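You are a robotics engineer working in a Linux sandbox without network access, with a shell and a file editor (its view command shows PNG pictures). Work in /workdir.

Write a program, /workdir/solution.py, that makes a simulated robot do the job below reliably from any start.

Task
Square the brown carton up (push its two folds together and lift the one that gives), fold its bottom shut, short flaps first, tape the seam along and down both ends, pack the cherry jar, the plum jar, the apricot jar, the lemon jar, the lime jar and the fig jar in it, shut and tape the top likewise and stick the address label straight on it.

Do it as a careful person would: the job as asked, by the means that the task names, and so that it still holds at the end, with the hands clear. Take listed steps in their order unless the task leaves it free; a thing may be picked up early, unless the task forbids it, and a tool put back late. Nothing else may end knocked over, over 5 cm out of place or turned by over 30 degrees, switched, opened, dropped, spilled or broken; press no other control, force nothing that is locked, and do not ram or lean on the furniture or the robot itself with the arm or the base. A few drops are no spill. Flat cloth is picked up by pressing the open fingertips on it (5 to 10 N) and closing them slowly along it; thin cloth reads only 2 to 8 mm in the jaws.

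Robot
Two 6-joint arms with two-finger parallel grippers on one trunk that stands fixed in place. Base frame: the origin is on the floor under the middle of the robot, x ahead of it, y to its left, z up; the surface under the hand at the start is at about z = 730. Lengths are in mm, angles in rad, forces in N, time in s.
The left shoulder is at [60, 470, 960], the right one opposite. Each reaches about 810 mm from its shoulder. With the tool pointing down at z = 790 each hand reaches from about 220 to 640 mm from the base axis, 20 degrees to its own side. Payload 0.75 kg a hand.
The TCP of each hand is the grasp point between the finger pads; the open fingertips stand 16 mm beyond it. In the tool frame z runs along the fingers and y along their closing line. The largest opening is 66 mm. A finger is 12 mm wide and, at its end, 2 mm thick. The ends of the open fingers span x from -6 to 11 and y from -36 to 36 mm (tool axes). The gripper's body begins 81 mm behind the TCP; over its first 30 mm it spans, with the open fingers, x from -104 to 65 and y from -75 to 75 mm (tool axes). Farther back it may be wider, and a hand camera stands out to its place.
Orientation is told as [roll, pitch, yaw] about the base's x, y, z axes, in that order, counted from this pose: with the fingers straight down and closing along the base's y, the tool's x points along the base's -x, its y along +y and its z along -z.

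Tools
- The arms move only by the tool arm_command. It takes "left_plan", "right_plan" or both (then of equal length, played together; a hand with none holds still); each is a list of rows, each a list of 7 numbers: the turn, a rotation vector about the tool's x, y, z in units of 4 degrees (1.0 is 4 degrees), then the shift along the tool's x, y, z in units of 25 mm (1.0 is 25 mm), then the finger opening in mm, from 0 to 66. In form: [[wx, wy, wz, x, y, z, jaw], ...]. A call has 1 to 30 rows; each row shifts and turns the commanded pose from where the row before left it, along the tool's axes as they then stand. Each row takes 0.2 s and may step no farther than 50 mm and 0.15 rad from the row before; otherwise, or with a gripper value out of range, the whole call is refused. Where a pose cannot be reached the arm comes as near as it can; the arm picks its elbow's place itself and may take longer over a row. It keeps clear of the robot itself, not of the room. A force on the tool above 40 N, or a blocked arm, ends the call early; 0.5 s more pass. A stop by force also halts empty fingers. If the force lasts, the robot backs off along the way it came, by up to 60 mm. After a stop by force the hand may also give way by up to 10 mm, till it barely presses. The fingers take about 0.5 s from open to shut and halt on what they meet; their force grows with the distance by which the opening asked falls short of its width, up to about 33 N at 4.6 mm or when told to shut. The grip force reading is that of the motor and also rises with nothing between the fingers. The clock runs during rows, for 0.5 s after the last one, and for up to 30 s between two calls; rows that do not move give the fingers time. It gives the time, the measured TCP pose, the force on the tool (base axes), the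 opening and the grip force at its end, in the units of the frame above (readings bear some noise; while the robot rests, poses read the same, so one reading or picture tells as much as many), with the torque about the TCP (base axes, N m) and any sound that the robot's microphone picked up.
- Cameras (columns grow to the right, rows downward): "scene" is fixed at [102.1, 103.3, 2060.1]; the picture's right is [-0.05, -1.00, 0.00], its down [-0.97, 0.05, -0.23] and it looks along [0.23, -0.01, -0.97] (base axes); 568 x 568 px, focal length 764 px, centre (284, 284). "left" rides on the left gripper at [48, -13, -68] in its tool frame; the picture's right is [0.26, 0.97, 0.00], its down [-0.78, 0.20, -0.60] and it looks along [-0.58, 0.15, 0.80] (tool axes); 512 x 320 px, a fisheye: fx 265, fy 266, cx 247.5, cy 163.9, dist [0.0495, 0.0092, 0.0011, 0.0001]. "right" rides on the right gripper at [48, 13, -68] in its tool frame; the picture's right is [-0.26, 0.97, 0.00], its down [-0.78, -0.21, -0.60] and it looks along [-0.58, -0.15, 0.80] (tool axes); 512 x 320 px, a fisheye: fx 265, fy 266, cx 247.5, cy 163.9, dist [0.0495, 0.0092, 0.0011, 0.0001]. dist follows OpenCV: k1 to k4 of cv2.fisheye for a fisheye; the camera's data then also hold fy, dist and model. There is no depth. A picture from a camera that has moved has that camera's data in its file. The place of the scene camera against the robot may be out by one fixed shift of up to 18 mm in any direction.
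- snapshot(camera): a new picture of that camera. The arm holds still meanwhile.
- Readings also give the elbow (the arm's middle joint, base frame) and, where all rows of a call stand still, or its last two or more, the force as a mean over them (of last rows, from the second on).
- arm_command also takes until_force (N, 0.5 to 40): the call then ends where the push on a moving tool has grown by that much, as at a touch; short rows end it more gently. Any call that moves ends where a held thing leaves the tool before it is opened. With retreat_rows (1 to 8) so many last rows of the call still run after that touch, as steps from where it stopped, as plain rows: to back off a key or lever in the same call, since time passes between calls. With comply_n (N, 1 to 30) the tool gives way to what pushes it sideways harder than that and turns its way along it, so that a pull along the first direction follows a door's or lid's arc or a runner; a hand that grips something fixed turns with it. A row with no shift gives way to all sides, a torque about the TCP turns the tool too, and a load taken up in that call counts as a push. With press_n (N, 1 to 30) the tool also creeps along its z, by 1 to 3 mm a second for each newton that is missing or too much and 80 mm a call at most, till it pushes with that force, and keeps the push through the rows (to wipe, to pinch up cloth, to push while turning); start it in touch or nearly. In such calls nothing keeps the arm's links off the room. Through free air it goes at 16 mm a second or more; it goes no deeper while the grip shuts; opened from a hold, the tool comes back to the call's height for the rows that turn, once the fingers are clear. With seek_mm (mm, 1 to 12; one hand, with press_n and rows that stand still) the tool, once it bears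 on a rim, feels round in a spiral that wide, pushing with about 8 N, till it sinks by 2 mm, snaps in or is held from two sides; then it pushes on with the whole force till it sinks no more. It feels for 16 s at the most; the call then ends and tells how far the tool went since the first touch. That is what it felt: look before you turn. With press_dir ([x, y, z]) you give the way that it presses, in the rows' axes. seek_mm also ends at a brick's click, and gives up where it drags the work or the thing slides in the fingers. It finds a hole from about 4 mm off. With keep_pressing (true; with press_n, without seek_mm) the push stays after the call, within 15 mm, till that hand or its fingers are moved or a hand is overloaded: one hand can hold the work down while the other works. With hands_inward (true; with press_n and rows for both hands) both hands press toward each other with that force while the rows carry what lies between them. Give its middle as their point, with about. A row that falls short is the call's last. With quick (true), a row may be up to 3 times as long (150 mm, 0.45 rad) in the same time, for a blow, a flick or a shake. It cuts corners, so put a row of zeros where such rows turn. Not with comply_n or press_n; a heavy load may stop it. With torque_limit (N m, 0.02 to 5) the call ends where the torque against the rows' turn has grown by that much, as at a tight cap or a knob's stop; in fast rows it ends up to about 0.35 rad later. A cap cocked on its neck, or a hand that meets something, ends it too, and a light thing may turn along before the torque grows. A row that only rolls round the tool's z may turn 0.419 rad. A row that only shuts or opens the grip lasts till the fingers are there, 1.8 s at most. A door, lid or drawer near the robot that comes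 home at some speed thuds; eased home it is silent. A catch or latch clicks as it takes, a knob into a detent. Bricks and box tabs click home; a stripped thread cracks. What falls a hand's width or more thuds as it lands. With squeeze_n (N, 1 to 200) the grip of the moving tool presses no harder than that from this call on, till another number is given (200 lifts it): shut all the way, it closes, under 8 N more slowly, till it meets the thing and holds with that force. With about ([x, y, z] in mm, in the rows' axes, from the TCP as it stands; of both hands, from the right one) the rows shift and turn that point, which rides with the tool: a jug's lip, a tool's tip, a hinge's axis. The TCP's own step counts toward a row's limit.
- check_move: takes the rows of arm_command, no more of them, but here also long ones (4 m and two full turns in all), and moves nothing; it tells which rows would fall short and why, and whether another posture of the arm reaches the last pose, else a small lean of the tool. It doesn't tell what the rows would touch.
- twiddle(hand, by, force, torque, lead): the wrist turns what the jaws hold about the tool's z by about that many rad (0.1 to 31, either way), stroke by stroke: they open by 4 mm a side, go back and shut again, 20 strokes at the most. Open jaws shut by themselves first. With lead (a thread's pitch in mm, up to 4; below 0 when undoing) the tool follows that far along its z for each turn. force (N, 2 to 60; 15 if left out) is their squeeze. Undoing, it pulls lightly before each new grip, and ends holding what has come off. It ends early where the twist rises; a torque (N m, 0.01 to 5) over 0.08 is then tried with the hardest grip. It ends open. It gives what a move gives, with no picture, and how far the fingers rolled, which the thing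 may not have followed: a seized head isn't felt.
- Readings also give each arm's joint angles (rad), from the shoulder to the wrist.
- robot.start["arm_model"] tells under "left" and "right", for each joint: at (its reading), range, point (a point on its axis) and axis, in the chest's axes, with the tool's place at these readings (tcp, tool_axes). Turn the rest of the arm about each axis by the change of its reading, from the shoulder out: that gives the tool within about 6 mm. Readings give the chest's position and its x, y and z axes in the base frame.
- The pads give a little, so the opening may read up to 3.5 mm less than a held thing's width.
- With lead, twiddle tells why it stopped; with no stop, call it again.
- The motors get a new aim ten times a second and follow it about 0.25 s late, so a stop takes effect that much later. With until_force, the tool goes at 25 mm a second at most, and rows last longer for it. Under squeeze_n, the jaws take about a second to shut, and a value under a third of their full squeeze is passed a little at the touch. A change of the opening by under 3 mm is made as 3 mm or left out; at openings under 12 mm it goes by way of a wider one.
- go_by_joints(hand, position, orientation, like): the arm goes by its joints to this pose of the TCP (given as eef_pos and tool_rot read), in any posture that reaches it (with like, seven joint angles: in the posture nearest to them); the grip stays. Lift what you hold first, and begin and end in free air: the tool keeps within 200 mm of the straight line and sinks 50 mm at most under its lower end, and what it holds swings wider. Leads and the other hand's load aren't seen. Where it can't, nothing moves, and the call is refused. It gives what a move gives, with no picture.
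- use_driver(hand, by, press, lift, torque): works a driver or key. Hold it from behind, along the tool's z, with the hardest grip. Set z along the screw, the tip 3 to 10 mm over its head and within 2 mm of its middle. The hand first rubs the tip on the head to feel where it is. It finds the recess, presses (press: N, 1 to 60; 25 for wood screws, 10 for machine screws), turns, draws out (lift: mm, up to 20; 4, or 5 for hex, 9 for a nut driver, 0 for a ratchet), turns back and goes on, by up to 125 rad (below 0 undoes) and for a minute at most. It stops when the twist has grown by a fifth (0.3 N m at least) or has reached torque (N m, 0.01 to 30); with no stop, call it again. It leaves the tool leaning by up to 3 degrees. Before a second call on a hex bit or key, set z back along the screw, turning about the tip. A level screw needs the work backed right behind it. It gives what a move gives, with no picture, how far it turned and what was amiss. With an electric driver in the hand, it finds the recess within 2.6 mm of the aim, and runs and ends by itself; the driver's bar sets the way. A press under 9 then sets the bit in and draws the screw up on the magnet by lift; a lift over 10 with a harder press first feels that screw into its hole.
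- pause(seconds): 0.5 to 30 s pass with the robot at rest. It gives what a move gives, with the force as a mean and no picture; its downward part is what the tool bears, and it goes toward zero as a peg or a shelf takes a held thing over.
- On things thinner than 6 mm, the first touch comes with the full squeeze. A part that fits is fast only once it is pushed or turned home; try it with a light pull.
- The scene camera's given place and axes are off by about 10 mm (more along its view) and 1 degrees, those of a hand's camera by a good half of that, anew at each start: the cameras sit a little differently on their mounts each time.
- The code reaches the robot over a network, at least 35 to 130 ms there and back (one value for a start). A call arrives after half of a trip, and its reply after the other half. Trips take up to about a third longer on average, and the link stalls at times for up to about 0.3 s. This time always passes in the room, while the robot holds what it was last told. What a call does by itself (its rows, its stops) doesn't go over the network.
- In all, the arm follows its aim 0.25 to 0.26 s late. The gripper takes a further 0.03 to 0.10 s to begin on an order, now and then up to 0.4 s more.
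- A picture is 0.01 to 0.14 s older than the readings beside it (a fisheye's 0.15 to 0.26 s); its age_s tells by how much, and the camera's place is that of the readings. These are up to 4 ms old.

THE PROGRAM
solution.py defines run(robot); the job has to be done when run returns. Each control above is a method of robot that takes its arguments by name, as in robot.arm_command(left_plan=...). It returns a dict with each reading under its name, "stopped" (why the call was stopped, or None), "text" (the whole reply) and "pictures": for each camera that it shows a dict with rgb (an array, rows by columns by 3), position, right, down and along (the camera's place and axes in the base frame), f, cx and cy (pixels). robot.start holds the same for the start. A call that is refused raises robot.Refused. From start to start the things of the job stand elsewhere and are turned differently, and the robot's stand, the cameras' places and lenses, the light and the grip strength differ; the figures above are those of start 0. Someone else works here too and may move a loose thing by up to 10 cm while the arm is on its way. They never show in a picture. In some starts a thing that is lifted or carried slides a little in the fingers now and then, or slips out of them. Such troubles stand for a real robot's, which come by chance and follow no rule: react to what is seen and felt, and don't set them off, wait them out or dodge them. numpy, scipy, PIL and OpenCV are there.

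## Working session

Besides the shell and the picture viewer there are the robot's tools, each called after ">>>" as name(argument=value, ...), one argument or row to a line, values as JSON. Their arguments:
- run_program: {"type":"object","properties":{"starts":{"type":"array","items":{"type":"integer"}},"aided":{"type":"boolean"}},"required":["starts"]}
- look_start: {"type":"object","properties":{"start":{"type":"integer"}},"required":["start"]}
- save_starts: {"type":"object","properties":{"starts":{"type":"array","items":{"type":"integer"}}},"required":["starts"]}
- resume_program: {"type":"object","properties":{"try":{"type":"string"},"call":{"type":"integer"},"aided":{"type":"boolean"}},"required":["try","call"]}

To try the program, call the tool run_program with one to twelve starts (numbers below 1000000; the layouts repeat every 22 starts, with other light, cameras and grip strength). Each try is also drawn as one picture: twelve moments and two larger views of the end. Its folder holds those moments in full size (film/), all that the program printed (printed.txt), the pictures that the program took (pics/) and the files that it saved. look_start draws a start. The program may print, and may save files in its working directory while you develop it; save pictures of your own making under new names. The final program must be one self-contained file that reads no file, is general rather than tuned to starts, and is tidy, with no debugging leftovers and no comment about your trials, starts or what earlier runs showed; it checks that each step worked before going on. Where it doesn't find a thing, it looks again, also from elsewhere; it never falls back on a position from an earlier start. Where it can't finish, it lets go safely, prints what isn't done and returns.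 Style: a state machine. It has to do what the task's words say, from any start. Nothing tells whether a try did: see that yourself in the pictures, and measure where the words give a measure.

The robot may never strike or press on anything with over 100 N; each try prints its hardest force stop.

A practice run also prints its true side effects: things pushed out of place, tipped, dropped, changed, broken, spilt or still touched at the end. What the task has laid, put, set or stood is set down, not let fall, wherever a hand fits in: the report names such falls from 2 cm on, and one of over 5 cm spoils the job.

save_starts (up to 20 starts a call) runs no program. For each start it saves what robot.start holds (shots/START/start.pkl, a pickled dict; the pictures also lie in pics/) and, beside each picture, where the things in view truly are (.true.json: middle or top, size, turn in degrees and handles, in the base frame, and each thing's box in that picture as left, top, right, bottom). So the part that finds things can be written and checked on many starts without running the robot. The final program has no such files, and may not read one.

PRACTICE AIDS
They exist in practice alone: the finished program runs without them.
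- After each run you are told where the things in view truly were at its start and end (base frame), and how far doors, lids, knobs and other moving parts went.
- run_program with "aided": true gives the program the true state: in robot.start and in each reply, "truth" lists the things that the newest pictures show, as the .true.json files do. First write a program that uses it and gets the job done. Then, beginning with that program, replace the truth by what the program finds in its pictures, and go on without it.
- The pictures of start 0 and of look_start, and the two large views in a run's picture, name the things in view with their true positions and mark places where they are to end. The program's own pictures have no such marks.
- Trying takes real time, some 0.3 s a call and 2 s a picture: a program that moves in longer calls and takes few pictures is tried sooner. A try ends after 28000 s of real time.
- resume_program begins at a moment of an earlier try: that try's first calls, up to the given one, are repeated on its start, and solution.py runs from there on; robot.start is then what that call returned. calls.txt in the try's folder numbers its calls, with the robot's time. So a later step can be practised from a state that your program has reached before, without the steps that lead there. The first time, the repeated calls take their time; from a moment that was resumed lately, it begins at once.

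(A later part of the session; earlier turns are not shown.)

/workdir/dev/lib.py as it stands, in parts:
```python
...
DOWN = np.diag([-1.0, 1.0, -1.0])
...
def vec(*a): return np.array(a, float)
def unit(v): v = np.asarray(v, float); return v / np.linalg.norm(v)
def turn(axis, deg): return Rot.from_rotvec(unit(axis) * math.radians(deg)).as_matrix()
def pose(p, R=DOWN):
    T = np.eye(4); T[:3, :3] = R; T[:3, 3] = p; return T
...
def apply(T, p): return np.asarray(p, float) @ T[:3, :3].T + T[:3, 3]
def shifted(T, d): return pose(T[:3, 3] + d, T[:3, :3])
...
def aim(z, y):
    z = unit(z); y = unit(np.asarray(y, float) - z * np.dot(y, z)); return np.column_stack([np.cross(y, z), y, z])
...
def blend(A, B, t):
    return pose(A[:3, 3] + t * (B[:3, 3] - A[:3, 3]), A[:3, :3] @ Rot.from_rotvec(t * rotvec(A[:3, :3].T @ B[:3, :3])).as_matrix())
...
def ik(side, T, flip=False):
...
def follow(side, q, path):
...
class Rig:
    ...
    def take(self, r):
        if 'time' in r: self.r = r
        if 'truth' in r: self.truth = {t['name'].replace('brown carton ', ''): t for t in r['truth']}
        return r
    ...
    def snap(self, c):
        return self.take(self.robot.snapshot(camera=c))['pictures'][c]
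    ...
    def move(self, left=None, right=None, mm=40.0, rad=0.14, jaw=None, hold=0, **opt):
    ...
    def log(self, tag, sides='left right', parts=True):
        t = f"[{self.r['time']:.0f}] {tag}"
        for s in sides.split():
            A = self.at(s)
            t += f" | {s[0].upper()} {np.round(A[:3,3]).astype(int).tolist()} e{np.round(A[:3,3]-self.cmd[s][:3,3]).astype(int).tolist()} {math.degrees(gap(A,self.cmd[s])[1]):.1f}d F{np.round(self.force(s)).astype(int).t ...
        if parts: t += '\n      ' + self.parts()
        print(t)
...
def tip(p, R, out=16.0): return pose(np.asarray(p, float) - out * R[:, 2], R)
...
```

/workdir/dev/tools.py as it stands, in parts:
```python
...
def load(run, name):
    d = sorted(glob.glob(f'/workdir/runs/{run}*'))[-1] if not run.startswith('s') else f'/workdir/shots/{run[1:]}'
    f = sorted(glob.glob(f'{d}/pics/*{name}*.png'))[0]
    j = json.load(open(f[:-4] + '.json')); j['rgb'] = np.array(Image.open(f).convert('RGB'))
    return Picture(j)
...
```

View /workdir/start0/pics/000_scene.png

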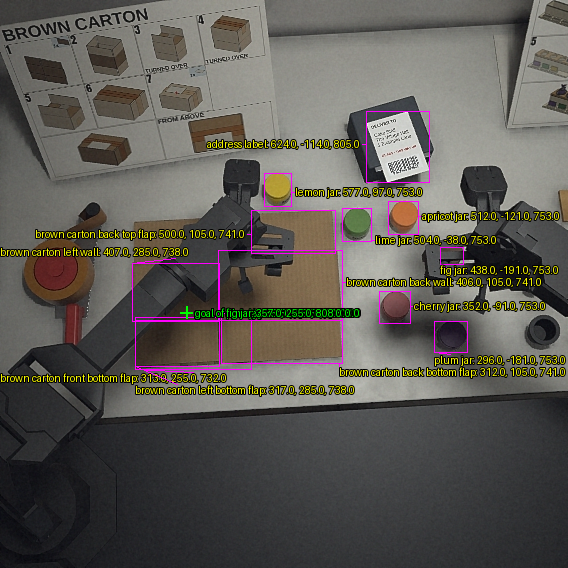

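```bash
cd /workdir; ls runs/012_start0 runs/012_start0/film; cat runs/012_start0/printed.txt | tail -12; cat shots/0/pics/*scene*.true.json | head -c 5000
```

```text
runs/012_start0:
calls.txt
film
film.png
pics
printed.txt
solution.py

runs/012_start0/film:
00_0s.png
01_4s.png
02_4s.png
03_10s.png
04_16s.png
05_20s.png
06_20s.png
07_25s.png
08_25s.png
09_31s.png
10_31s.png
11_31s.png
[16] 82 | L [410, 265, 783] e[4, -2, 4] 0.5d F[2, 1, 1] g0 | R [412, 14, 884] e[6, -4, 7] 0.9d F[-4, -7, 4] g0
      ft=0 inside[360, 133, 828]y-90t k=87 kt=0 l=93 lb=0 lt=0 r=93 rb=-0
[18] 100 | L [406, 280, 793] e[0, -2, 3] 0.2d F[-3, 3, 2] g0 | R [411, 61, 883] e[5, -1, 10] 1.1d F[-5, -6, 4] g0
      inside[358, 146, 808]y-89t k=79 kb=0 kt=0 l=101 lb=0 lt=0 r=101 rb=-0
[20] 120 | L [406, 300, 790] e[0, -3, 3] 0.3d F[-5, 1, 3] g0 | R [410, 106, 868] e[4, 0, 11] 1.1d F[-6, -8, 5] g0
      inside[358, 146, 808]y-89t k=61 kb=0 kt=0 l=119 lb=0 lt=0 r=119 rb=-0
[22] back | L [405, 286, 792] e[-1, -3, -2] 1.0d F[3, 0, -3] g0 | R [403, 61, 865] e[-3, 4, -8] 0.9d F[4, 7, 3] g0
      carton[401, 98, 732]y-91t0 inside[352, 99, 808]y-91t k=59 l=121 lb=0 lt=0 r=121 rb=-0 rt=-0
[25] released | L [403, 352, 794] e[-3, -6, 0] 1.0d F[-3, -2, 1] g0 | R [406, -25, 885] e[0, 7, 12] 1.2d F[1, 3, 10] g0
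      carton[401, 98, 732]y-91t0 inside[352, 99, 809]y-91t k=93 kb=0 kt=0 l=87 r=87 rb=-0 rt=0
[31] later | L [404, 353, 794] e[-2, -6, 0] 0.8d F[-3, -2, 0] g0 | R [406, -27, 885] e[0, 6, 11] 1.2d F[1, 2, 10] g0
      gun[410, 514, 759]y-4t0 inside[352, 99, 809]y-91t k=94 kb=0 kt=0 l=86 r=86 rb=-0 rt=0
{"time_s": 0.0, "things": [{"name": "cherry jar", "centre": [352.0, -91.0, 753.0], "size": [48.0, 48.0, 46.0], "yaw": 42.0, "tilt": 0, "foot_top_z": [730.0, 776.0], "box": [379, 291, 410, 323]}, {"name": "brown carton inside", "top": [357.0, 255.0, 808.0], "size": [198.0, 138.0], "yaw": -90.0}, {"name": "plum jar", "centre": [296.0, -181.0, 753.0], "size": [48.0, 48.0, 46.0], "yaw": 144.0, "tilt": 0, "foot_top_z": [730.0, 776.0], "box": [434, 321, 467, 352]}, {"name": "apricot jar", "centre": [512.0, -121.0, 753.0], "size": [48.0, 48.0, 46.0], "yaw": -179.0, "tilt": 0, "foot_top_z": [730.0, 776.0], "box": [388, 201, 418, 234]}, {"name": "lemon jar", "centre": [577.0, 97.0, 753.0], "size": [48.0, 48.0, 46.0], "yaw": -28.0, "tilt": 0, "foot_top_z": [730.0, 776.0], "box": [264, 173, 291, 206]}, {"name": "lime jar", "centre": [504.0, -38.0, 753.0], "size": [48.0, 48.0, 46.0], "yaw": -81.0, "tilt": 0, "foot_top_z": [730.0, 776.0], "box": [342, 208, 371, 241]}, {"name": "fig jar", "centre": [438.0, -191.0, 753.0], "size": [48.0, 48.0, 46.0], "yaw": 176.0, "tilt": 0, "foot_top_z": [730.0, 776.0], "box": [440, 247, 463, 264]}, {"name": "address label", "centre": [624.0, -114.0, 805.0], "size": [76.0, 114.0, 0.0], "yaw": -76.0, "tilt": 0, "foot_top_z": [804.0, 806.0], "box": [366, 111, 429, 182]}, {"name": "brown carton back wall", "centre": [406.0, 105.0, 741.0], "moves": "turns", "axis": [-1.0, 0.0, 0.0], "pivot": [406.0, 0.0, 739.0], "now": 178.0, "shut_open": [90.0, 0.0], "box":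 [218, 250, 342, 320]}, {"name": "brown carton back bottom flap", "centre": [312.0, 105.0, 741.0], "handles": [[282.0, 72.0, 741.0]], "moves": "turns", "axis": [0.0, -1.0, 0.0], "pivot": [350.0, 105.0, 741.0], "now": 0.0, "shut_open": [90.0, 0.0], "box": [221, 313, 342, 363]}, {"name": "brown carton right wall", "centre": [406.0, 75.0, 734.0], "moves": "turns", "axis": [-1.0, 0.0, 0.0], "pivot": [406.0, 150.0, 733.0], "now": 2.0, "shut_open": [90.0, 0.0]}, {"name": "brown carton right bottom flap", "centre": [316.0, 75.0, 734.0], "handles": [[286.0, 99.0, 734.0]], "moves": "turns", "axis": [0.0, 1.0, -0.03], "pivot": [354.0, 75.0, 734.0], "now": -0.0, "shut_open": [90.0, 0.0]}, {"name": "brown carton back top flap", "centre": [500.0, 105.0, 741.0], "handles": [[530.0, 105.0, 741.0]], "moves": "turns", "axis": [0.0, 1.0, 0.0], "pivot": [462.0, 105.0, 741.0], "now": 0.0, "shut_open": [90.0, 0.0], "box": [251, 210, 335, 253]}, {"name": "brown carton left wall", "centre": [407.0, 285.0, 738.0], "moves": "turns", "axis": [-1.0, 0.0, 0.0], "pivot": [407.0, 210.0, 739.0], "now": 2.0, "shut_open": [90.0, 0.0], "box": [132, 263, 219, 321]}, {"name": "brown carton front bottom flap", "centre": [313.0, 255.0, 732.0], "handles": [[283.0, 289.0, 732.0]], "moves": "turns", "axis": [0.0, 1.0, 0.0], "pivot": [351.0, 255.0, 732.0], "now": 0.0, "shut_open": [90.0, 0.0], "box": [135, 320, 251, 369]}, {"name": "brown carton left bottom flap", "centre": [317.0, 285.0, 738.0], "handles": [[287.0, 262.0, 739.0]], "moves": "turns", "axis": [0.0, -1.0, 0.03], "pivot": [355.0, 285.0, 738.0], "now": 0.0, "shut_open": [90.0, 0.0], "box": [135, 317, 219, 366]}]}
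```

```bash
cd /workdir; cat > dev/e6.py <<'E'
def run(robot):
    g = Rig(robot)
    g.move(left=shifted(g.cmd['left'], vec(0, 0, 200)), right=shifted(g.cmd['right'], vec(0, -60, 60)), jaw=0)
    g.move(left=pose([300, 250, 1000]), right=pose([330, -200, 1000]))
    g.snap('scene'); g.log('free')
    for k, v in g.truth.items():
        if 'pivot' in v or k in ('inside', 'brown carton'): print(k, {a: b for a, b in v.items() if a not in ('name', 'box', 'moves', 'shut_open')})
    H = vec(345, 98, 879)
    def at(a, r=55, lean=30):
        t = math.radians(a)
        return tip(H + r * vec(-math.cos(t), 0, -math.sin(t)), turn(Y, -lean) @ DOWN)
    g.move(left=at(-30)); g.snap('left')
    for a, lean, r in ((25, 30, 55), (-20, 30, 55), (50, 30, 55), (-20, 30, 55), (90, 40, 55), (-20, 40, 60), (120, 50, 60), (0, 40, 70)):
        cur = getattr(g, 'a', -30)
        g.move(left=[at(x, r, lean) for x in np.linspace(cur, a, 6)[1:]], mm=15, hold=1); g.a = a
        g.log(f'flap {a}', 'left')
    g.snap('left'); g.snap('scene')
    g.take(robot.pause(seconds=10)); g.log('later', 'left')
E
sh dev/mk.sh dev/e6.py; cat dev/mk.sh
```

```text
#!/bin/bash
cd /workdir; cat dev/lib.py "$@" > solution.py; python3 -m py_compile solution.py
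```

>>> resume_program(
  try="012_start0",
  call=17,
  aided=true,
)

```text
start 0: the program ran to its end; ended at 66 s after 16 calls; force stops 0; side effects: none; picture: runs/013_start0/film.png
truly, at the start (base frame, mm): cherry jar middle [352.0, -91.0, 753.0], turned 42.0 degrees; brown carton inside top [357.0, 255.0, 808.0], turned -90.0 degrees; plum jar middle [296.0, -181.0, 753.0], turned 144.0 degrees; apricot jar middle [512.0, -121.0, 753.0], turned -179.0 degrees; lemon jar middle [577.0, 97.0, 753.0], turned -28.0 degrees; lime jar middle [504.0, -38.0, 753.0], turned -81.0 degrees; fig jar middle [438.0, -191.0, 753.0], turned 176.0 degrees; address label middle [624.0, -114.0, 805.0], turned -76.0 degrees; brown carton back wall middle [406.0, 105.0, 741.0], turned to 178.0 degrees (shut 90.0, open 0.0); brown carton back bottom flap middle [312.0, 105.0, 741.0], turned to 0.0 degrees (shut 90.0, open 0.0); brown carton right wall middle [406.0, 75.0, 734.0], turned to 2.0 degrees (shut 90.0, open 0.0); brown carton right bottom flap middle [316.0, 75.0, 734.0], turned to -0.0 degrees (shut 90.0, open 0.0); brown carton back top flap middle [500.0, 105.0, 741.0], turned to 0.0 degrees (shut 90.0, open 0.0); brown carton left wall middle [407.0, 285.0, 738.0], turned to 2.0 degrees (shut 90.0, open 0.0); brown carton front bottom flap middle [313.0, 255.0, 732.0], turned to 0.0 degrees (shut 90.0, open 0.0); brown carton left bottom flap middle [317.0, 285.0, 738.0], turned to 0.0 degrees (shut 90.0, open 0.0)
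truly, at the end (base frame, mm): brown carton middle [383.0, 195.0, 732.0], turned -92.0 degrees; cherry jar middle [352.0, -91.0, 753.0], turned 42.0 degrees; brown carton inside top [333.0, 197.0, 808.0], turned -92.0 degrees; plum jar middle [296.0, -181.0, 753.0], turned 144.0 degrees; apricot jar middle [512.0, -121.0, 753.0], turned -179.0 degrees; lemon jar middle [602.0, 96.0, 753.0], turned -46.0 degrees; lime jar middle [504.0, -41.0, 753.0], turned -80.0 degrees; fig jar middle [438.0, -191.0, 753.0], turned 176.0 degrees; address label middle [624.0, -114.0, 805.0], turned -76.0 degrees; brown carton back bottom flap middle [284.0, 83.0, 830.0], turned to 1.2 degrees (shut 90.0, open 0.0); brown carton back wall middle [378.0, 79.0, 831.0], turned to 140.7 degrees (shut 90.0, open 0.0); brown carton right bottom flap middle [286.0, 35.0, 780.0], turned to 0.2 degrees (shut 90.0, open 0.0); brown carton right wall middle [376.0, 31.0, 780.0], turned to 39.3 degrees (shut 90.0, open 0.0); brown carton left bottom flap middle [295.0, 247.0, 783.0], turned to 0.0 degrees (shut 90.0, open 0.0); brown carton front bottom flap middle [289.0, 199.0, 733.0], turned to 1.3 degrees (shut 90.0, open 0.0); brown carton left wall middle [385.0, 243.0, 783.0], turned to 39.3 degrees (shut 90.0, open 0.0)
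truly, parts that move: brown carton back wall turns from 90 (shut) to 0 (open) degrees: 178 at the start, 59.2 to 178 on the way, 140.7 at the end; brown carton back bottom flap turns from 90 (shut) to 0 (open) degrees: 0 at the start, 0 to 4.4 on the way, 1.2 at the end; brown carton right wall turns from 90 (shut) to 0 (open) degrees: 2 at the start, 2 to 120.8 on the way, 39.3 at the end; brown carton right bottom flap turns from 90 (shut) to 0 (open) degrees: -0 at the start, -1.1 to 0.2 on the way, 0.2 at the end; brown carton back top flap turns from 90 (shut) to 0 (open) degrees: 0 at the start, 0 to 0 on the way, 0 at the end; brown carton left wall turns from 90 (shut) to 0 (open) degrees: 2 at the start, 2 to 120.8 on the way, 39.3 at the end; brown carton front bottom flap turns from 90 (shut) to 0 (open) degrees: 0 at the start, 0 to 2.3 on the way, 1.3 at the end; brown carton left bottom flap turns from 90 (shut) to 0 (open) degrees: 0 at the start, 0 to 0 on the way, 0 at the end
n carton {'centre': [400.0, 101.0, 732.0], 'size': [210.0, 111.0, 4.0], 'yaw': -90.0, 'tilt': 0, 'foot_top_z': [730.0, 733.0]}
inside {'top': [350.0, 101.0, 808.0], 'size': [198.0, 138.0], 'yaw': -90.0}
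left bottom flap {'centre': [310.0, 189.0, 807.0], 'handles': [[280.0, 182.0, 830.0]], 'axis': [0.0, -0.26, 0.96], 'pivot': [348.0, 188.0, 807.0], 'now': 0.0}
back bottom flap {'centre': [306.0, 62.0, 880.0], 'handles': [[276.0, 28.0, 880.0]], 'axis': [0.0, -1.0, 0.0], 'pivot': [344.0, 62.0, 880.0], 'now': 0.1}
left wall {'centre': [400.0, 188.0, 807.0], 'axis': [-1.0, 0.0, 0.0], 'pivot': [400.0, 167.0, 878.0], 'now': 74.7}
back wall {'centre': [400.0, 62.0, 880.0], 'axis': [-1.0, 0.0, 0.0], 'pivot': [399.0, -43.0, 878.0], 'now': 105.3}
right bottom flap {'centre': [310.0, -25.0, 805.0], 'handles': [[280.0, -19.0, 782.0]], 'axis': [0.0, 0.26, -0.96], 'pivot': [348.0, -25.0, 805.0], 'now': -0.0}
right wall {'centre': [399.0, -25.0, 806.0], 'axis': [-1.0, 0.0, 0.0], 'pivot': [400.0, -4.0, 733.0], 'now': 74.7}
[38] flap 25 | L [291, 100, 876] e[4, 2, 6] 1.0d F[0, -2, 3] g0
      carton[412, 129, 734]y-97t2 fb=2 inside[360, 135, 809]y-97t k=124 kb=4 l=56 lb=0 r=56 rb=-1
[40] flap -20 | L [286, 106, 896] e[1, 8, -16] 2.4d F[1, 1, -5] g0
      carton[407, 135, 732]y-98t0 fb=1 inside[358, 142, 808]y-98t k=125 kb=2 l=55 lb=0 r=55 rb=-1
[42] flap 50 | L [304, 102, 854] e[2, 4, 3] 0.8d F[-2, 2, 2] g0
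      carton[429, 156, 732]y-101t0 fb=1 inside[381, 166, 808]y-101t k=139 kb=2 l=41 lb=0 r=41 rb=-1
[44] flap -20 | L [286, 106, 896] e[1, 8, -16] 2.4d F[0, 0, -5] g0
      carton[429, 156, 732]y-101t0 fb=1 inside[381, 166, 808]y-101t k=137 kb=2 l=43 lb=0 r=43 rb=-1
[47] flap 90 | L [337, 105, 837] e[2, 7, 1] 1.1d F[-4, 6, 3] g0
      carton[460, 171, 732]y-103t0 fb=1 inside[411, 182, 808]y-103t k=147 kb=2 l=33 lb=0 r=33 rb=-1
[50] flap -20 | L [279, 105, 897] e[1, 7, -15] 2.6d F[0, 0, -4] g0
      carton[448, 173, 732]y-103t0 fb=1 inside[400, 185, 808]y-103t k=137 kb=2 l=43 lb=0 r=43 rb=-0
[53] flap 120 | L [366, 105, 839] e[3, 7, 2] 0.8d F[-2, 4, 3] g0
      carton[448, 174, 732]y-103t0 fb=1 inside[399, 185, 808]y-103t k=147 kb=2 l=33 lb=0 r=33 rb=-0
[56] flap 0 | L [269, 107, 877] e[4, 9, -15] 2.4d F[0, 1, -4] g0
      carton[383, 195, 732]y-92t0 fb=1 inside[333, 197, 808]y-92t k=141 kb=1 l=39 lb=0 r=39 rb=0
[66] later | L [269, 105, 880] e[4, 7, -11] 1.9d F[1, -1, -3] g0
      carton[383, 195, 732]y-92t0 fb=1 inside[333, 197, 808]y-92t k=141 kb=1 l=39 lb=0 r=39 rb=0
```

```bash
cd /workdir; cat runs/013_start0/printed.txt | head -12
python3 - <<'E'
import json,glob
for s in range(22):
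    T={}
    for f in glob.glob(f'/workdir/shots/{s}/pics/*.true.json'):
        for t in json.load(open(f))['things']: T[t['name']]=t
    def p(n):
        t=T.get(n); 
        return '-' if t is None else '%d,%d'%tuple((t.get('centre') or t.get('top'))[:2])
    print(s,'in',p('brown carton inside'),T.get('brown carton inside',{}).get('yaw'),'gun',p('red tape gun'),T.get('red tape gun',{}).get('yaw'),'lab',p('address label'),T.get('address label',{}).get('yaw'),'J',' '.join(p(n+' jar') for n in 'cherry plum apricot lemon lime fig'.split()))
E
```

```text
[35] free | L [300, 256, 1000] e[0, 6, 0] 0.7d F[-4, 3, -2] g0 | R [329, -205, 983] e[-1, -5, -17] 1.8d F[0, 0, -4] g0
      carton[400, 101, 732]y-90t0 inside[350, 101, 808]y-90t k=105 kb=0 l=75 lb=0 r=75 rb=-0
brown carton {'centre': [400.0, 101.0, 732.0], 'size': [210.0, 111.0, 4.0], 'yaw': -90.0, 'tilt': 0, 'foot_top_z': [730.0, 733.0]}
inside {'top': [350.0, 101.0, 808.0], 'size': [198.0, 138.0], 'yaw': -90.0}
left bottom flap {'centre': [310.0, 189.0, 807.0], 'handles': [[280.0, 182.0, 830.0]], 'axis': [0.0, -0.26, 0.96], 'pivot': [348.0, 188.0, 807.0], 'now': 0.0}
back bottom flap {'centre': [306.0, 62.0, 880.0], 'handles': [[276.0, 28.0, 880.0]], 'axis': [0.0, -1.0, 0.0], 'pivot': [344.0, 62.0, 880.0], 'now': 0.1}
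left wall {'centre': [400.0, 188.0, 807.0], 'axis': [-1.0, 0.0, 0.0], 'pivot': [400.0, 167.0, 878.0], 'now': 74.7}
back wall {'centre': [400.0, 62.0, 880.0], 'axis': [-1.0, 0.0, 0.0], 'pivot': [399.0, -43.0, 878.0], 'now': 105.3}
right bottom flap {'centre': [310.0, -25.0, 805.0], 'handles': [[280.0, -19.0, 782.0]], 'axis': [0.0, 0.26, -0.96], 'pivot': [348.0, -25.0, 805.0], 'now': -0.0}
right wall {'centre': [399.0, -25.0, 806.0], 'axis': [-1.0, 0.0, 0.0], 'pivot': [400.0, -4.0, 733.0], 'now': 74.7}
[38] flap 25 | L [291, 100, 876] e[4, 2, 6] 1.0d F[0, -2, 3] g0
      carton[412, 129, 734]y-97t2 fb=2 inside[360, 135, 809]y-97t k=124 kb=4 l=56 lb=0 r=56 rb=-1
0 in 357,255 -90.0 gun - None lab 624,-114 -76.0 J 352,-91 296,-181 512,-121 577,97 504,-38 438,-191
1 in 354,252 -98.0 gun - None lab 583,-122 -90.0 J 369,-183 276,-180 588,-264 346,-39 628,62 490,-48
2 in 330,270 -90.0 gun - None lab 610,-110 -90.0 J 335,-103 287,-218 558,114 389,-187 520,-44 485,-200
3 in 398,341 -103.0 gun - None lab 626,-113 -71.0 J 279,0 320,-181 592,182 371,-8 478,18 509,-189
4 in 388,233 -102.0 gun - None lab 647,-99 -96.0 J 581,57 317,-96 421,-97 261,-246 342,-216 519,-154
5 in 364,241 -80.0 gun - None lab 622,-117 -110.0 J 510,-243 281,-6 359,-101 526,-153 482,-50 296,-190
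6 in 330,270 -90.0 gun - None lab 610,-110 -90.0 J 316,-30 555,76 405,-60 480,-29 556,176 315,-118
7 in 338,264 -115.0 gun - None lab 629,-173 -81.0 J 342,-253 524,-87 569,183 442,-199 577,-4 388,-88
8 in 346,296 -106.0 gun - None lab 602,-122 -88.0 J 576,150 519,-121 414,-29 411,-123 584,13 395,-215
9 in 269,248 -92.0 gun - None lab 549,-195 -78.0 J 307,-33 582,7 467,-52 431,-196 571,174 326,-169
10 in 330,270 -90.0 gun - None lab 610,-110 -90.0 J 553,51 336,-229 469,-48 284,-156 496,-193 556,153
11 in 385,246 -107.0 gun - None lab 625,-188 -87.0 J 319,-229 434,-59 450,-246 351,-125 520,-129 620,127
12 in 330,270 -90.0 gun - None lab 610,-110 -90.0 J 289,-95 324,-228 552,14 362,-156 571,153 569,-225
13 in 240,233 -82.0 gun - None lab 634,-125 -107.0 J 287,-92 339,-185 406,-69 579,24 488,-61 452,-171
14 in 431,351 -128.0 gun - None lab 640,-84 -81.0 J 359,-1 496,-199 432,-75 354,-158 453,20 531,-53
15 in 373,298 -126.0 gun - None lab 623,-150 -105.0 J 389,-121 480,-177 559,98 285,-128 556,7 423,-25
16 in 384,273 -112.0 gun - None lab 580,-158 -87.0 J 262,-59 493,-30 461,-181 383,-252 597,31 366,-122
17 in 340,272 -110.0 gun - None lab 571,-32 -90.0 J 418,-88 543,-253 280,-159 325,-53 574,104 414,-245
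18 in 330,270 -90.0 gun - None lab 610,-110 -90.0 J 584,-3 468,-208 565,170 396,-168 400,-88 252,-159
19 in 330,270 -90.0 gun - None lab 610,-110 -90.0 J 300,-108 393,-59 550,119 487,-130 436,-221 579,29
20 in 330,270 -90.0 gun - None lab 610,-110 -90.0 J 564,21 357,-172 513,-232 426,-59 589,105 326,-69
21 in 401,392 -74.0 gun - None lab 639,68 -109.0 J 667,264 319,-48 450,70 429,-90 531,67 526,-95
```

```bash
cd /workdir; cat > dev/box.py <<'E'
from scipy.optimize import least_squares
def box_points(th):
    t = math.radians(th); d = vec(-math.cos(t), math.sin(t), 0) * 73
    u = vec(105, 0, 0)
    P = {'brown carton': -d + vec(0, 0, 0), 'back wall': d, 'left wall': u, 'right wall': -u}
    for e, s in (('bottom', -1), ('top', 1)):
        P[f'front {e} flap'] = -d + Z * 56 * s; P[f'back {e} flap'] = d + Z * 56 * s
        P[f'left {e} flap'] = u + Z * 52 * s; P[f'right {e} flap'] = -u + Z * 52 * s
    return P
def box_true(g, guess=None):
    t = g.truth; th = getattr(g, 'th', 90.0)
    for k in ('left wall', 'right wall'):
        if k in t: th = t[k]['now']
    if 'back wall' in t: th = 180 - t['back wall']['now']
    g.th = th; P = box_points(th); A = []; B = []
    for k, p in P.items():
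        if k in t: A.append(p); B.append(t[k]['pivot'] if 'flap' in k else t[k]['centre'])
    if 'inside' in t: A.append(-vec(-math.cos(math.radians(th)), math.sin(math.radians(th)), 0) * 73 + vec(0, 75, -50)); B.append(t['inside']['top'])
    A = np.array(A); B = np.array(B)
    if len(A) < 3: return getattr(g, 'C', None)
    R = Rot.align_vectors(B - B.mean(0), A - A.mean(0))[0].as_matrix()
    g.C = pose(B.mean(0) - R @ A.mean(0), R); return g.C
def blog(g, tag, sides='left right'):
    g.log(tag, sides, parts=False); C = box_true(g)
    fl = ' '.join(''.join(w[0] for w in k.replace('back', 'k').split()[:-1]) + f"={v['now']:.0f}" for k, v in sorted(g.truth.items()) if 'flap' in k)
    if C is not None: print('      C', np.round(C[:3, 3]).astype(int).tolist(), 'u', np.round(C[:3, 0], 2).tolist(), 'w', np.round(C[:3, 2], 2).tolist(), 'th %.0f' % g.th, fl)
E
cat > dev/e7.py <<'E'
def run(robot):
    g = Rig(robot); g.snap('scene'); blog(g, 'start')
    g.jaw = {'left': 0, 'right': 0}
    g.cmd['left'] = tip(vec(406, 258, 729) + 60 * vec(0, 0.5, 0.866), turn(X, -70) @ DOWN)
    def at(th, r=135, off=0):
        t = math.radians(th); return tip(vec(406, 50, 729) + r * vec(0, -math.cos(t), math.sin(t)), turn(X, 45) @ DOWN)
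    g.cmd['right'] = at(120)
    L = g.cmd['left']
    g.move(left=[shifted(L, vec(0, 22, 10)), shifted(L, vec(0, 90, 110)), pose([400, 380, 1000])], mm=20); blog(g, 'left away')
    g.move(right=shifted(at(120), vec(0, 15, -17)), mm=8, hold=1); blog(g, 'r1', 'right')
    g.move(right=shifted(at(120), vec(0, 30, -35)), mm=8, hold=1); blog(g, 'r2', 'right')
    g.move(right=shifted(at(120), vec(0, 20, -5)), mm=8, hold=1); blog(g, 'r3', 'right')
    g.move(right=shifted(at(120), vec(0, -10, 30)), mm=8, hold=1); blog(g, 'r4', 'right')
    g.move(right=shifted(at(120), vec(0, -50, 70)), mm=8, hold=1); blog(g, 'r5', 'right')
    g.move(right=shifted(at(120), vec(0, -120, 120)), mm=20, hold=1); blog(g, 'r6', 'right')
    g.snap('scene'); g.take(robot.pause(seconds=5)); blog(g, 'later', 'right')
E
sh dev/mk.sh dev/box.py dev/e7.py
```

```text
(no output)
```

>>> resume_program(
  try="012_start0",
  call=13,
  aided=true,
)

```text
start 0: the program ran to its end; ended at 41 s after 10 calls; force stops 0; side effects: none; picture: runs/014_start0/film.png
truly, at the start (base frame, mm): cherry jar middle [352.0, -91.0, 753.0], turned 42.0 degrees; brown carton inside top [357.0, 255.0, 808.0], turned -90.0 degrees; plum jar middle [296.0, -181.0, 753.0], turned 144.0 degrees; apricot jar middle [512.0, -121.0, 753.0], turned -179.0 degrees; lemon jar middle [577.0, 97.0, 753.0], turned -28.0 degrees; lime jar middle [504.0, -38.0, 753.0], turned -81.0 degrees; fig jar middle [438.0, -191.0, 753.0], turned 176.0 degrees; address label middle [624.0, -114.0, 805.0], turned -76.0 degrees; brown carton back wall middle [406.0, 105.0, 741.0], turned to 178.0 degrees (shut 90.0, open 0.0); brown carton back bottom flap middle [312.0, 105.0, 741.0], turned to 0.0 degrees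 (shut 90.0, open 0.0); brown carton right wall middle [406.0, 75.0, 734.0], turned to 2.0 degrees (shut 90.0, open 0.0); brown carton right bottom flap middle [316.0, 75.0, 734.0], turned to -0.0 degrees (shut 90.0, open 0.0); brown carton back top flap middle [500.0, 105.0, 741.0], turned to 0.0 degrees (shut 90.0, open 0.0); brown carton left wall middle [407.0, 285.0, 738.0], turned to 2.0 degrees (shut 90.0, open 0.0); brown carton front bottom flap middle [313.0, 255.0, 732.0], turned to 0.0 degrees (shut 90.0, open 0.0); brown carton left bottom flap middle [317.0, 285.0, 738.0], turned to 0.0 degrees (shut 90.0, open 0.0)
truly, at the end (base frame, mm): cherry jar middle [352.0, -91.0, 753.0], turned 42.0 degrees; brown carton inside top [352.0, 135.0, 808.0], turned -92.0 degrees; plum jar middle [296.0, -181.0, 753.0], turned 144.0 degrees; apricot jar middle [512.0, -121.0, 753.0], turned -179.0 degrees; lemon jar middle [577.0, 97.0, 753.0], turned -28.0 degrees; lime jar middle [504.0, -38.0, 753.0], turned -81.0 degrees; fig jar middle [438.0, -191.0, 753.0], turned 176.0 degrees; address label middle [624.0, -114.0, 805.0], turned -76.0 degrees; brown carton back wall middle [401.0, 128.0, 885.0], turned to 92.4 degrees (shut 90.0, open 0.0); brown carton right wall middle [399.0, 24.0, 809.0], turned to 87.6 degrees (shut 90.0, open 0.0); brown carton right top flap middle [488.0, 22.0, 808.0], turned to -0.0 degrees (shut 90.0, open 0.0); brown carton back top flap middle [495.0, 125.0, 885.0], turned to 0.0 degrees (shut 90.0, open 0.0); brown carton right bottom flap middle [309.0, 27.0, 808.0], turned to -0.0 degrees (shut 90.0, open 0.0); brown carton back bottom flap middle [308.0, 130.0, 885.0], turned to 0.1 degrees (shut 90.0, open 0.0); brown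 carton left wall middle [405.0, 238.0, 809.0], turned to 87.6 degrees (shut 90.0, open 0.0); brown carton left bottom flap middle [315.0, 240.0, 809.0], turned to -0.0 degrees (shut 90.0, open 0.0)
truly, parts that move: brown carton back wall turns from 90 (shut) to 0 (open) degrees: 178 at the start, 45 to 178 on the way, 92.4 at the end; brown carton back bottom flap turns from 90 (shut) to 0 (open) degrees: 0 at the start, 0 to 0.1 on the way, 0.1 at the end; brown carton right wall turns from 90 (shut) to 0 (open) degrees: 2 at the start, 2 to 135 on the way, 87.6 at the end; brown carton right bottom flap turns from 90 (shut) to 0 (open) degrees: -0 at the start, -0 to -0 on the way, -0 at the end; brown carton back top flap turns from 90 (shut) to 0 (open) degrees: 0 at the start, 0 to 0 on the way, 0 at the end; brown carton left wall turns from 90 (shut) to 0 (open) degrees: 2 at the start, 2 to 118.7 on the way, 87.6 at the end; brown carton front bottom flap turns from 90 (shut) to 0 (open) degrees: 0 at the start, 0 to 0 on the way, 0 at the end; brown carton left bottom flap turns from 90 (shut) to 0 (open) degrees: 0 at the start, 0 to 0 on the way, -0 at the end
[20] start | L [406, 300, 790] e[0, 0, 0] 0.0d F[-3, 1, 1] g0 | R [411, 106, 868] e[0, 0, 0] 0.0d F[-5, -7, 5] g0
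      C [407, 183, 799] u [-0.02, 1.0, -0.0] w [1.0, 0.02, 0.0] th 119 lb=0 lt=0 rb=-0 rt=-0
[24] left away | L [398, 380, 991] e[-2, 0, -9] 1.6d F[0, 0, -4] g0 | R [410, 106, 868] e[4, 0, 11] 1.0d F[-3, -5, 4] g0
      C [407, 183, 800] u [-0.02, 1.0, 0.0] w [1.0, 0.02, -0.0] th 119 kb=0 kt=0 ft=0 rb=-0 rt=-0
[26] r1 | R [407, 122, 849] e[1, 1, 9] 0.6d F[-5, -6, 4] g0
      C [405, 185, 790] u [0.01, 1.0, 0.01] w [1.0, -0.01, -0.0] th 132 kb=0 kt=0 ft=0 rb=-0 rt=-0
[27] r2 | R [411, 137, 843] e[5, 1, 21] 1.7d F[-7, -11, 9] g0
      C [410, 197, 787] u [0.03, 1.0, 0.0] w [1.0, -0.03, -0.0] th 135 kb=0 kt=0 ft=0 rb=-0 rt=-0
[29] r3 | R [405, 128, 844] e[-1, 2, -9] 0.4d F[7, 9, 2] g0
      C [404, 188, 787] u [0.04, 1.0, 0.0] w [1.0, -0.04, -0.0] th 135 kb=0 kt=0 ft=0 rb=-0 rt=-0
[31] r4 | R [405, 95, 866] e[-1, -2, -22] 1.8d F[6, 8, -2] g0
      C [402, 169, 799] u [0.04, 1.0, 0.0] w [1.0, -0.04, -0.0] th 121 kb=0 kt=0 ft=0 rb=-0 rt=-0
[33] r5 | R [406, 55, 909] e[0, -1, -18] 1.7d F[6, 6, -1] g0
      C [402, 131, 809] u [0.03, 1.0, 0.0] w [1.0, -0.03, 0.01] th 88 kb=0 kt=0 rb=-0 rt=-0
[35] r6 | R [407, -14, 963] e[1, 0, -14] 1.5d F[6, 6, -1] g0
      C [402, 131, 809] u [0.03, 1.0, 0.0] w [1.0, -0.03, 0.01] th 88 kb=0 kt=0 rb=-0 rt=-0
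[41] later | R [407, -15, 964] e[1, -1, -14] 1.6d F[5, 5, -1] g0
      C [402, 131, 810] u [0.03, 1.0, 0.0] w [1.0, -0.03, 0.01] th 88 kb=0 kt=0 lb=-0 rb=-0 rt=-0
```

```bash
cd /workdir; tail -3 runs/014_start0/calls.txt
cat >> dev/box.py <<'E'
def clamp_poses(c, u, swing, half, lean=55):
    out = []
    for s in (1, -1):
        z = -s * u * math.sin(math.radians(lean)) - Z * math.cos(math.radians(lean))
        R = turn(u, swing) @ aim(z, s * np.cross(u, Z))
        out.append(tip(c + s * u * half, R))
    return out
def stroke(g, c0, u0, c1, u1, top, sq=9):
    L, R = clamp_poses(c0, u0, -45, 105 + 25)
    g.move(left=shifted(L, 110 * Z), right=shifted(R, 110 * Z), jaw=60)
    g.move(left=L, right=R, mm=25, hold=1); blog(g, 'beside')
    L, R = clamp_poses(c0, u0, -45, 105 - sq); g.move(left=L, right=R, mm=8, hold=2); blog(g, 'squeezed')
    g.snap('scene')
    P = []
    for t in np.linspace(0, 1, 13)[1:]:
        c = c0 + (c1 - c0) * t; c[2] = np.interp(t, [0, .25, .75, 1], [c0[2], top, top, c1[2] + 15])
        P.append(clamp_poses(c, unit(u0 + (u1 - u0) * t), -45 + 90 * t, 105 - sq))
    for a in (0, 4, 8):
        g.move(left=[p[0] for p in P[a:a + 4]], right=[p[1] for p in P[a:a + 4]], mm=15, rad=0.07); blog(g, 'turn')
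    L, R = clamp_poses(c1 - 8 * Z, u1, 45, 105 - sq); g.move(left=L, right=R, mm=8, hold=1); blog(g, 'down')
    L, R = clamp_poses(c1, u1, 45, 105 + 30); g.move(left=L, right=R, mm=8, hold=1); blog(g, 'open'); g.snap('scene')
E
cat > dev/e8.py <<'E'
def run(robot):
    g = Rig(robot); g.snap('scene'); blog(g, 'start')
    C = g.C
    stroke(g, C[:3, 3].copy(), unit(C[:3, 0] * [1, 1, 0]), vec(400, 140, 861), Y, 905)
    g.snap('left'); g.snap('right')
    g.take(robot.pause(seconds=3)); blog(g, 'later', 'right')
E
sh dev/mk.sh dev/box.py dev/e8.py
python3 - <<'E'
import sys; sys.path.insert(0,'dev')
exec(open('dev/lib.py').read()); exec(open('dev/box.py').read())
for sw in (-45,0,45):
    L,R=clamp_poses(vec(402,131,850),Y,sw,105)
    print(sw,np.round(L[:3,0],2),np.round(ik('left',L),2),np.round(R[:3,0],2),np.round(ik('right',R),2))
E
```

```text
21 35.0 s arm_command
22 35.2 s snapshot
23 40.8 s pause
-45 [ 0.58  0.57 -0.58] [0.22 0.36 2.45 2.09 0.96 2.58] [ 0.58 -0.57 -0.58] [0.9  0.61 1.86 2.73 0.51 2.53]
0 [ 0.    0.57 -0.82] [ 0.17  0.39  2.12  1.29  1.   -2.37] [ 0.   -0.57 -0.82] [ 0.75  0.66  1.57  1.4   0.65 -1.9 ]
45 [-0.58  0.57 -0.58] [ 0.13  0.66  1.74  1.06  1.47 -1.56] [-0.58 -0.57 -0.58] [ 0.64  0.93  1.17  1.28  1.22 -1.13]
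```

```bash
cd /workdir; sed -i 's/aim(z, s \* np.cross(u, Z))/aim(z, -s * np.cross(u, Z))/; s/half, lean=55/half, lean=47/' dev/box.py; sh dev/mk.sh dev/box.py dev/e8.py
python3 - <<'E'
import sys; sys.path.insert(0,'dev')
exec(open('dev/lib.py').read()); exec(open('dev/box.py').read())
for sw in (-45,0,45):
    L,R=clamp_poses(vec(402,131,850),Y,sw,105)
    print(sw,np.round(L[:3,0],2),np.round(ik('left',L),2),np.round(R[:3,0],2),np.round(ik('right',R),2))
L0=pose([400,380,1000]); R0=tip(vec(406,-14,950),turn(X,45)@DOWN)
L,R=clamp_poses(vec(402,131,920),Y,-45,130)
for s,A,B in (('left',L0,L),('right',R0,R)):
    print(np.round(ik(s,A),2)); q,m=follow(s,ik(s,A),[blend(A,B,t) for t in np.linspace(0,1,20)]); print(np.round(q,2),m)
E
```

```text
-45 [-0.52 -0.68  0.52] [ 0.31  0.27  2.49  2.26  0.79 -0.61] [-0.52  0.68  0.52] [ 0.96  0.58  1.84  3.06  0.34 -0.88]
0 [ 0.   -0.68  0.73] [0.22 0.33 2.1  1.14 0.9  0.95] [0.   0.68 0.73] [0.78 0.65 1.5  1.06 0.64 1.57]
45 [ 0.52 -0.68  0.52] [0.17 0.67 1.65 0.93 1.5  1.68] [0.52 0.68 0.52] [0.65 1.   0.98 1.12 1.32 2.18]
[ 0.26 -0.01  1.78 -0.    1.37  0.26]
[ 0.21 -0.01  2.48  1.88  0.7  -0.2 ] 0.6237554366109599
[0.72 0.43 1.5  0.82 0.82 0.26]
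[ 0.92  0.37  1.9   2.85  0.21 -0.69] 0.20069408894668328
```

```bash
cd /workdir; sed -i 's/u0, -45,/u0, -33,/g; s/-45 + 90 \* t/-33 + 90 * t/; s/u1, 45,/u1, 57,/g' dev/box.py; sh dev/mk.sh dev/box.py dev/e8.py; grep -n "33\|57" dev/box.py | head
```

```text
35:    L, R = clamp_poses(c0, u0, -33, 105 + 25)
38:    L, R = clamp_poses(c0, u0, -33, 105 - sq); g.move(left=L, right=R, mm=8, hold=2); blog(g, 'squeezed')
43:        P.append(clamp_poses(c, unit(u0 + (u1 - u0) * t), -33 + 90 * t, 105 - sq))
46:    L, R = clamp_poses(c1 - 8 * Z, u1, 57, 105 - sq); g.move(left=L, right=R, mm=8, hold=1); blog(g, 'down')
47:    L, R = clamp_poses(c1, u1, 57, 105 + 30); g.move(left=L, right=R, mm=8, hold=1); blog(g, 'open'); g.snap('scene')
```

>>> resume_program(
  try="014_start0",
  call=23,
  aided=true,
)

```text
start 0: the program ran to its end; ended at 63 s after 14 calls; force stops 0; side effects: pc carton back is still touched; picture: runs/015_start0/film.png
truly, at the start (base frame, mm): cherry jar middle [352.0, -91.0, 753.0], turned 42.0 degrees; brown carton inside top [357.0, 255.0, 808.0], turned -90.0 degrees; plum jar middle [296.0, -181.0, 753.0], turned 144.0 degrees; apricot jar middle [512.0, -121.0, 753.0], turned -179.0 degrees; lemon jar middle [577.0, 97.0, 753.0], turned -28.0 degrees; lime jar middle [504.0, -38.0, 753.0], turned -81.0 degrees; fig jar middle [438.0, -191.0, 753.0], turned 176.0 degrees; address label middle [624.0, -114.0, 805.0], turned -76.0 degrees; brown carton back wall middle [406.0, 105.0, 741.0], turned to 178.0 degrees (shut 90.0, open 0.0); brown carton back bottom flap middle [312.0, 105.0, 741.0], turned to 0.0 degrees (shut 90.0, open 0.0); brown carton right wall middle [406.0, 75.0, 734.0], turned to 2.0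 degrees (shut 90.0, open 0.0); brown carton right bottom flap middle [316.0, 75.0, 734.0], turned to -0.0 degrees (shut 90.0, open 0.0); brown carton back top flap middle [500.0, 105.0, 741.0], turned to 0.0 degrees (shut 90.0, open 0.0); brown carton left wall middle [407.0, 285.0, 738.0], turned to 2.0 degrees (shut 90.0, open 0.0); brown carton front bottom flap middle [313.0, 255.0, 732.0], turned to 0.0 degrees (shut 90.0, open 0.0); brown carton left bottom flap middle [317.0, 285.0, 738.0], turned to 0.0 degrees (shut 90.0, open 0.0)
truly, at the end (base frame, mm): brown carton middle [400.0, 290.0, 732.0], turned -92.0 degrees; cherry jar middle [352.0, -91.0, 753.0], turned 42.0 degrees; brown carton inside top [350.0, 292.0, 808.0], turned -92.0 degrees; plum jar middle [296.0, -181.0, 753.0], turned 144.0 degrees; lemon jar middle [577.0, 97.0, 753.0], turned -28.0 degrees; lime jar middle [504.0, -38.0, 753.0], turned -81.0 degrees; fig jar middle [438.0, -191.0, 753.0], turned 176.0 degrees; address label middle [624.0, -114.0, 805.0], turned -76.0 degrees; brown carton left wall middle [401.0, 340.0, 785.0], turned to 41.3 degrees (shut 90.0, open 0.0); brown carton back wall middle [396.0, 178.0, 835.0], turned to 138.7 degrees (shut 90.0, open 0.0); brown carton left top flap middle [491.0, 337.0, 785.0], turned to -0.0 degrees (shut 90.0, open 0.0); brown carton back top flap middle [489.0, 175.0, 835.0], turned to 0.1 degrees (shut 90.0, open 0.0); brown carton left bottom flap middle [311.0, 343.0, 785.0], turned to -0.0 degrees (shut 90.0, open 0.0); brown carton back bottom flap middle [302.0, 181.0, 835.0], turned to 0.1 degrees (shut 90.0, open 0.0); brown carton front top flap middle [493.0, 287.0, 732.0], turned to 0.2 degrees (shut 90.0, open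 0.0); brown carton right wall middle [394.0, 128.0, 782.0], turned to 41.3 degrees (shut 90.0, open 0.0)
truly, parts that move: brown carton back wall turns from 90 (shut) to 0 (open) degrees: 178 at the start, 45 to 178 on the way, 138.7 at the end; brown carton back bottom flap turns from 90 (shut) to 0 (open) degrees: 0 at the start, 0 to 0.1 on the way, 0.1 at the end; brown carton right wall turns from 90 (shut) to 0 (open) degrees: 2 at the start, 2 to 135 on the way, 41.3 at the end; brown carton right bottom flap turns from 90 (shut) to 0 (open) degrees: -0 at the start, -0 to -0 on the way, -0 at the end; brown carton back top flap turns from 90 (shut) to 0 (open) degrees: 0 at the start, 0 to 0.1 on the way, 0.1 at the end; brown carton left wall turns from 90 (shut) to 0 (open) degrees: 2 at the start, 2 to 118.7 on the way, 41.3 at the end; brown carton front bottom flap turns from 90 (shut) to 0 (open) degrees: 0 at the start, 0 to 0 on the way, 0 at the end; brown carton left bottom flap turns from 90 (shut) to 0 (open) degrees: 0 at the start, 0 to 0 on the way, -0 at the end
[41] start | L [400, 380, 995] e[0, 0, 0] 0.0d F[2, 0, -1] g0 | R [407, -15, 964] e[0, 0, 0] 0.0d F[5, 5, -1] g0
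      C [402, 131, 809] u [0.03, 1.0, 0.0] w [1.0, -0.03, 0.01] th 88 kb=0 kt=0 rb=-0 rt=-0
[46] beside | L [405, 273, 829] e[5, 0, 11] 1.3d F[0, -1, 3] g60 | R [395, -9, 838] e[3, 2, 20] 1.8d F[-1, -1, 2] g60
      C [402, 131, 808] u [0.03, 1.0, 0.0] w [1.0, -0.03, 0.01] th 88 lb=-0 lt=-0 rb=-0 rt=-0
[48] squeezed | L [401, 240, 826] e[2, 2, 8] 1.0d F[-4, 4, 4] g60 | R [396, 22, 834] e[3, -1, 16] 1.6d F[-3, -7, 1] g60
      C [410, 124, 842] u [-0.02, 0.94, -0.33] w [1.0, 0.02, 0.0] th 57 lb=-0 lt=-0 rb=-0 rt=-0
[51] turn | L [403, 242, 923] e[0, 0, 7] 1.1d F[-5, 1, -1] g60 | R [396, 26, 930] e[-2, 0, 14] 1.5d F[-5, -4, 0] g60
      C [395, 162, 807] u [0.09, 1.0, 0.0] w [1.0, -0.09, -0.0] th 74 kb=0 kt=0 lb=-0 lt=-0 rb=-0 rt=-0
[53] turn | L [406, 245, 922] e[0, 1, 7] 1.3d F[-6, 1, -1] g60 | R [403, 30, 931] e[-1, 1, 16] 2.0d F[-8, -5, 0] g60
      C [395, 162, 807] u [0.09, 1.0, 0.0] w [1.0, -0.09, -0.0] th 74 kb=0 kt=0 lb=-0 lt=-0 rb=-0 rt=-0
[56] turn | L [413, 239, 908] e[4, -9, 26] 4.9d F[-3, -5, 17] g59 | R [409, 34, 899] e[0, 2, 17] 1.8d F[-9, -8, 2] g59
      C [395, 157, 805] u [0.09, 1.0, 0.0] w [1.0, -0.09, -0.0] th 71 kb=0 kt=0 lb=-0 lt=-0 rb=-0 rt=-0
[57] down | L [412, 245, 871] e[3, -3, 12] 1.3d F[-2, 0, 4] g60 | R [411, 33, 876] e[2, 1, 17] 1.4d F[-9, -7, 2] g60
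      C [396, 194, 786] u [0.08, 1.0, 0.0] w [1.0, -0.08, -0.0] th 44 kb=0 kt=0 lb=-0 lt=-0 rt=-0
[59] open | L [413, 284, 868] e[3, -3, 1] 0.5d F[5, -1, -1] g60 | R [408, -4, 864] e[-1, 3, -3] 0.5d F[9, 7, -3] g60
      C [398, 234, 784] u [0.04, 1.0, -0.0] w [1.0, -0.04, 0.01] th 41 kb=0 kt=0 fb=0 lb=-0 lt=-0
[63] later | R [408, -4, 864] e[-1, 3, -3] 0.4d F[7, 6, -3] g60
      C [398, 234, 784] u [0.04, 1.0, -0.0] w [1.0, -0.04, -0.0] th 41 kb=0 kt=0 ft=0 lb=-0 lt=-0
```

```bash
cd /workdir
cat > dev/e9.py <<'E'
def pinch_poses(C, phi=35, w=-107, out=0):
    R = C[:3, :3]
    z = R @ vec(0, -math.sin(math.radians(phi)), math.cos(math.radians(phi)))
    return [pose(apply(C, vec(s * (105 + out), 0, w)), aim(z, R[:, 0])) for s in (1, -1)]
def run(robot):
    g = Rig(robot); g.snap('scene'); blog(g, 'start')
    C = g.C; u = unit(C[:3, 0] * [1, 1, 0]); C0 = pose(C[:3, 3], np.column_stack([u, Z, np.cross(u, Z)]))
    L, R = pinch_poses(C0, 35, -150)
    g.move(left=shifted(L, vec(-10, 0, 150)), right=shifted(R, vec(-10, 0, 150)), jaw=50)
    g.move(left=shifted(L, 15 * Z), right=shifted(R, 15 * Z), mm=25, hold=1); blog(g, 'before'); g.snap('left'); g.snap('right')
    L, R = pinch_poses(C0)
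    g.move(left=L, right=R, mm=15, hold=1); blog(g, 'in')
    g.move(left=L, right=R, jaw=0, hold=4); blog(g, 'pinched'); g.snap('scene')
    c0 = C0[:3, 3]; c1 = vec(310, 55, 861); P = []
    for t in np.linspace(0, 1, 13)[1:]:
        c = c0 + (c1 - c0) * t; c[2] = np.interp(t, [0, .25, .75, 1], [c0[2], 880, 905, 885])
        uu = unit(u + (Y - u) * t)
        P.append(pinch_poses(pose(c, turn(uu, 90 * t) @ np.column_stack([uu, Z, np.cross(uu, Z)]))))
    for a in (0, 4, 8):
        g.move(left=[p[0] for p in P[a:a + 4]], right=[p[1] for p in P[a:a + 4]], mm=15, rad=0.07); blog(g, 'turn')
    L, R = [shifted(T, -28 * Z) for T in P[-1]]; g.move(left=L, right=R, mm=8, hold=1); blog(g, 'down')
    g.move(left=L, right=R, jaw=40, hold=3); blog(g, 'open'); g.snap('scene')
    g.move(left=shifted(L, 60 * Z), right=shifted(R, vec(-10, 0, 50)), mm=15); blog(g, 'up')
    g.move(left=pose([300, 280, 1050]), right=pose([300, -200, 1050])); g.snap('scene'); blog(g, 'away')
E
sh dev/mk.sh dev/box.py dev/e9.py
```

```text
(no output)
```

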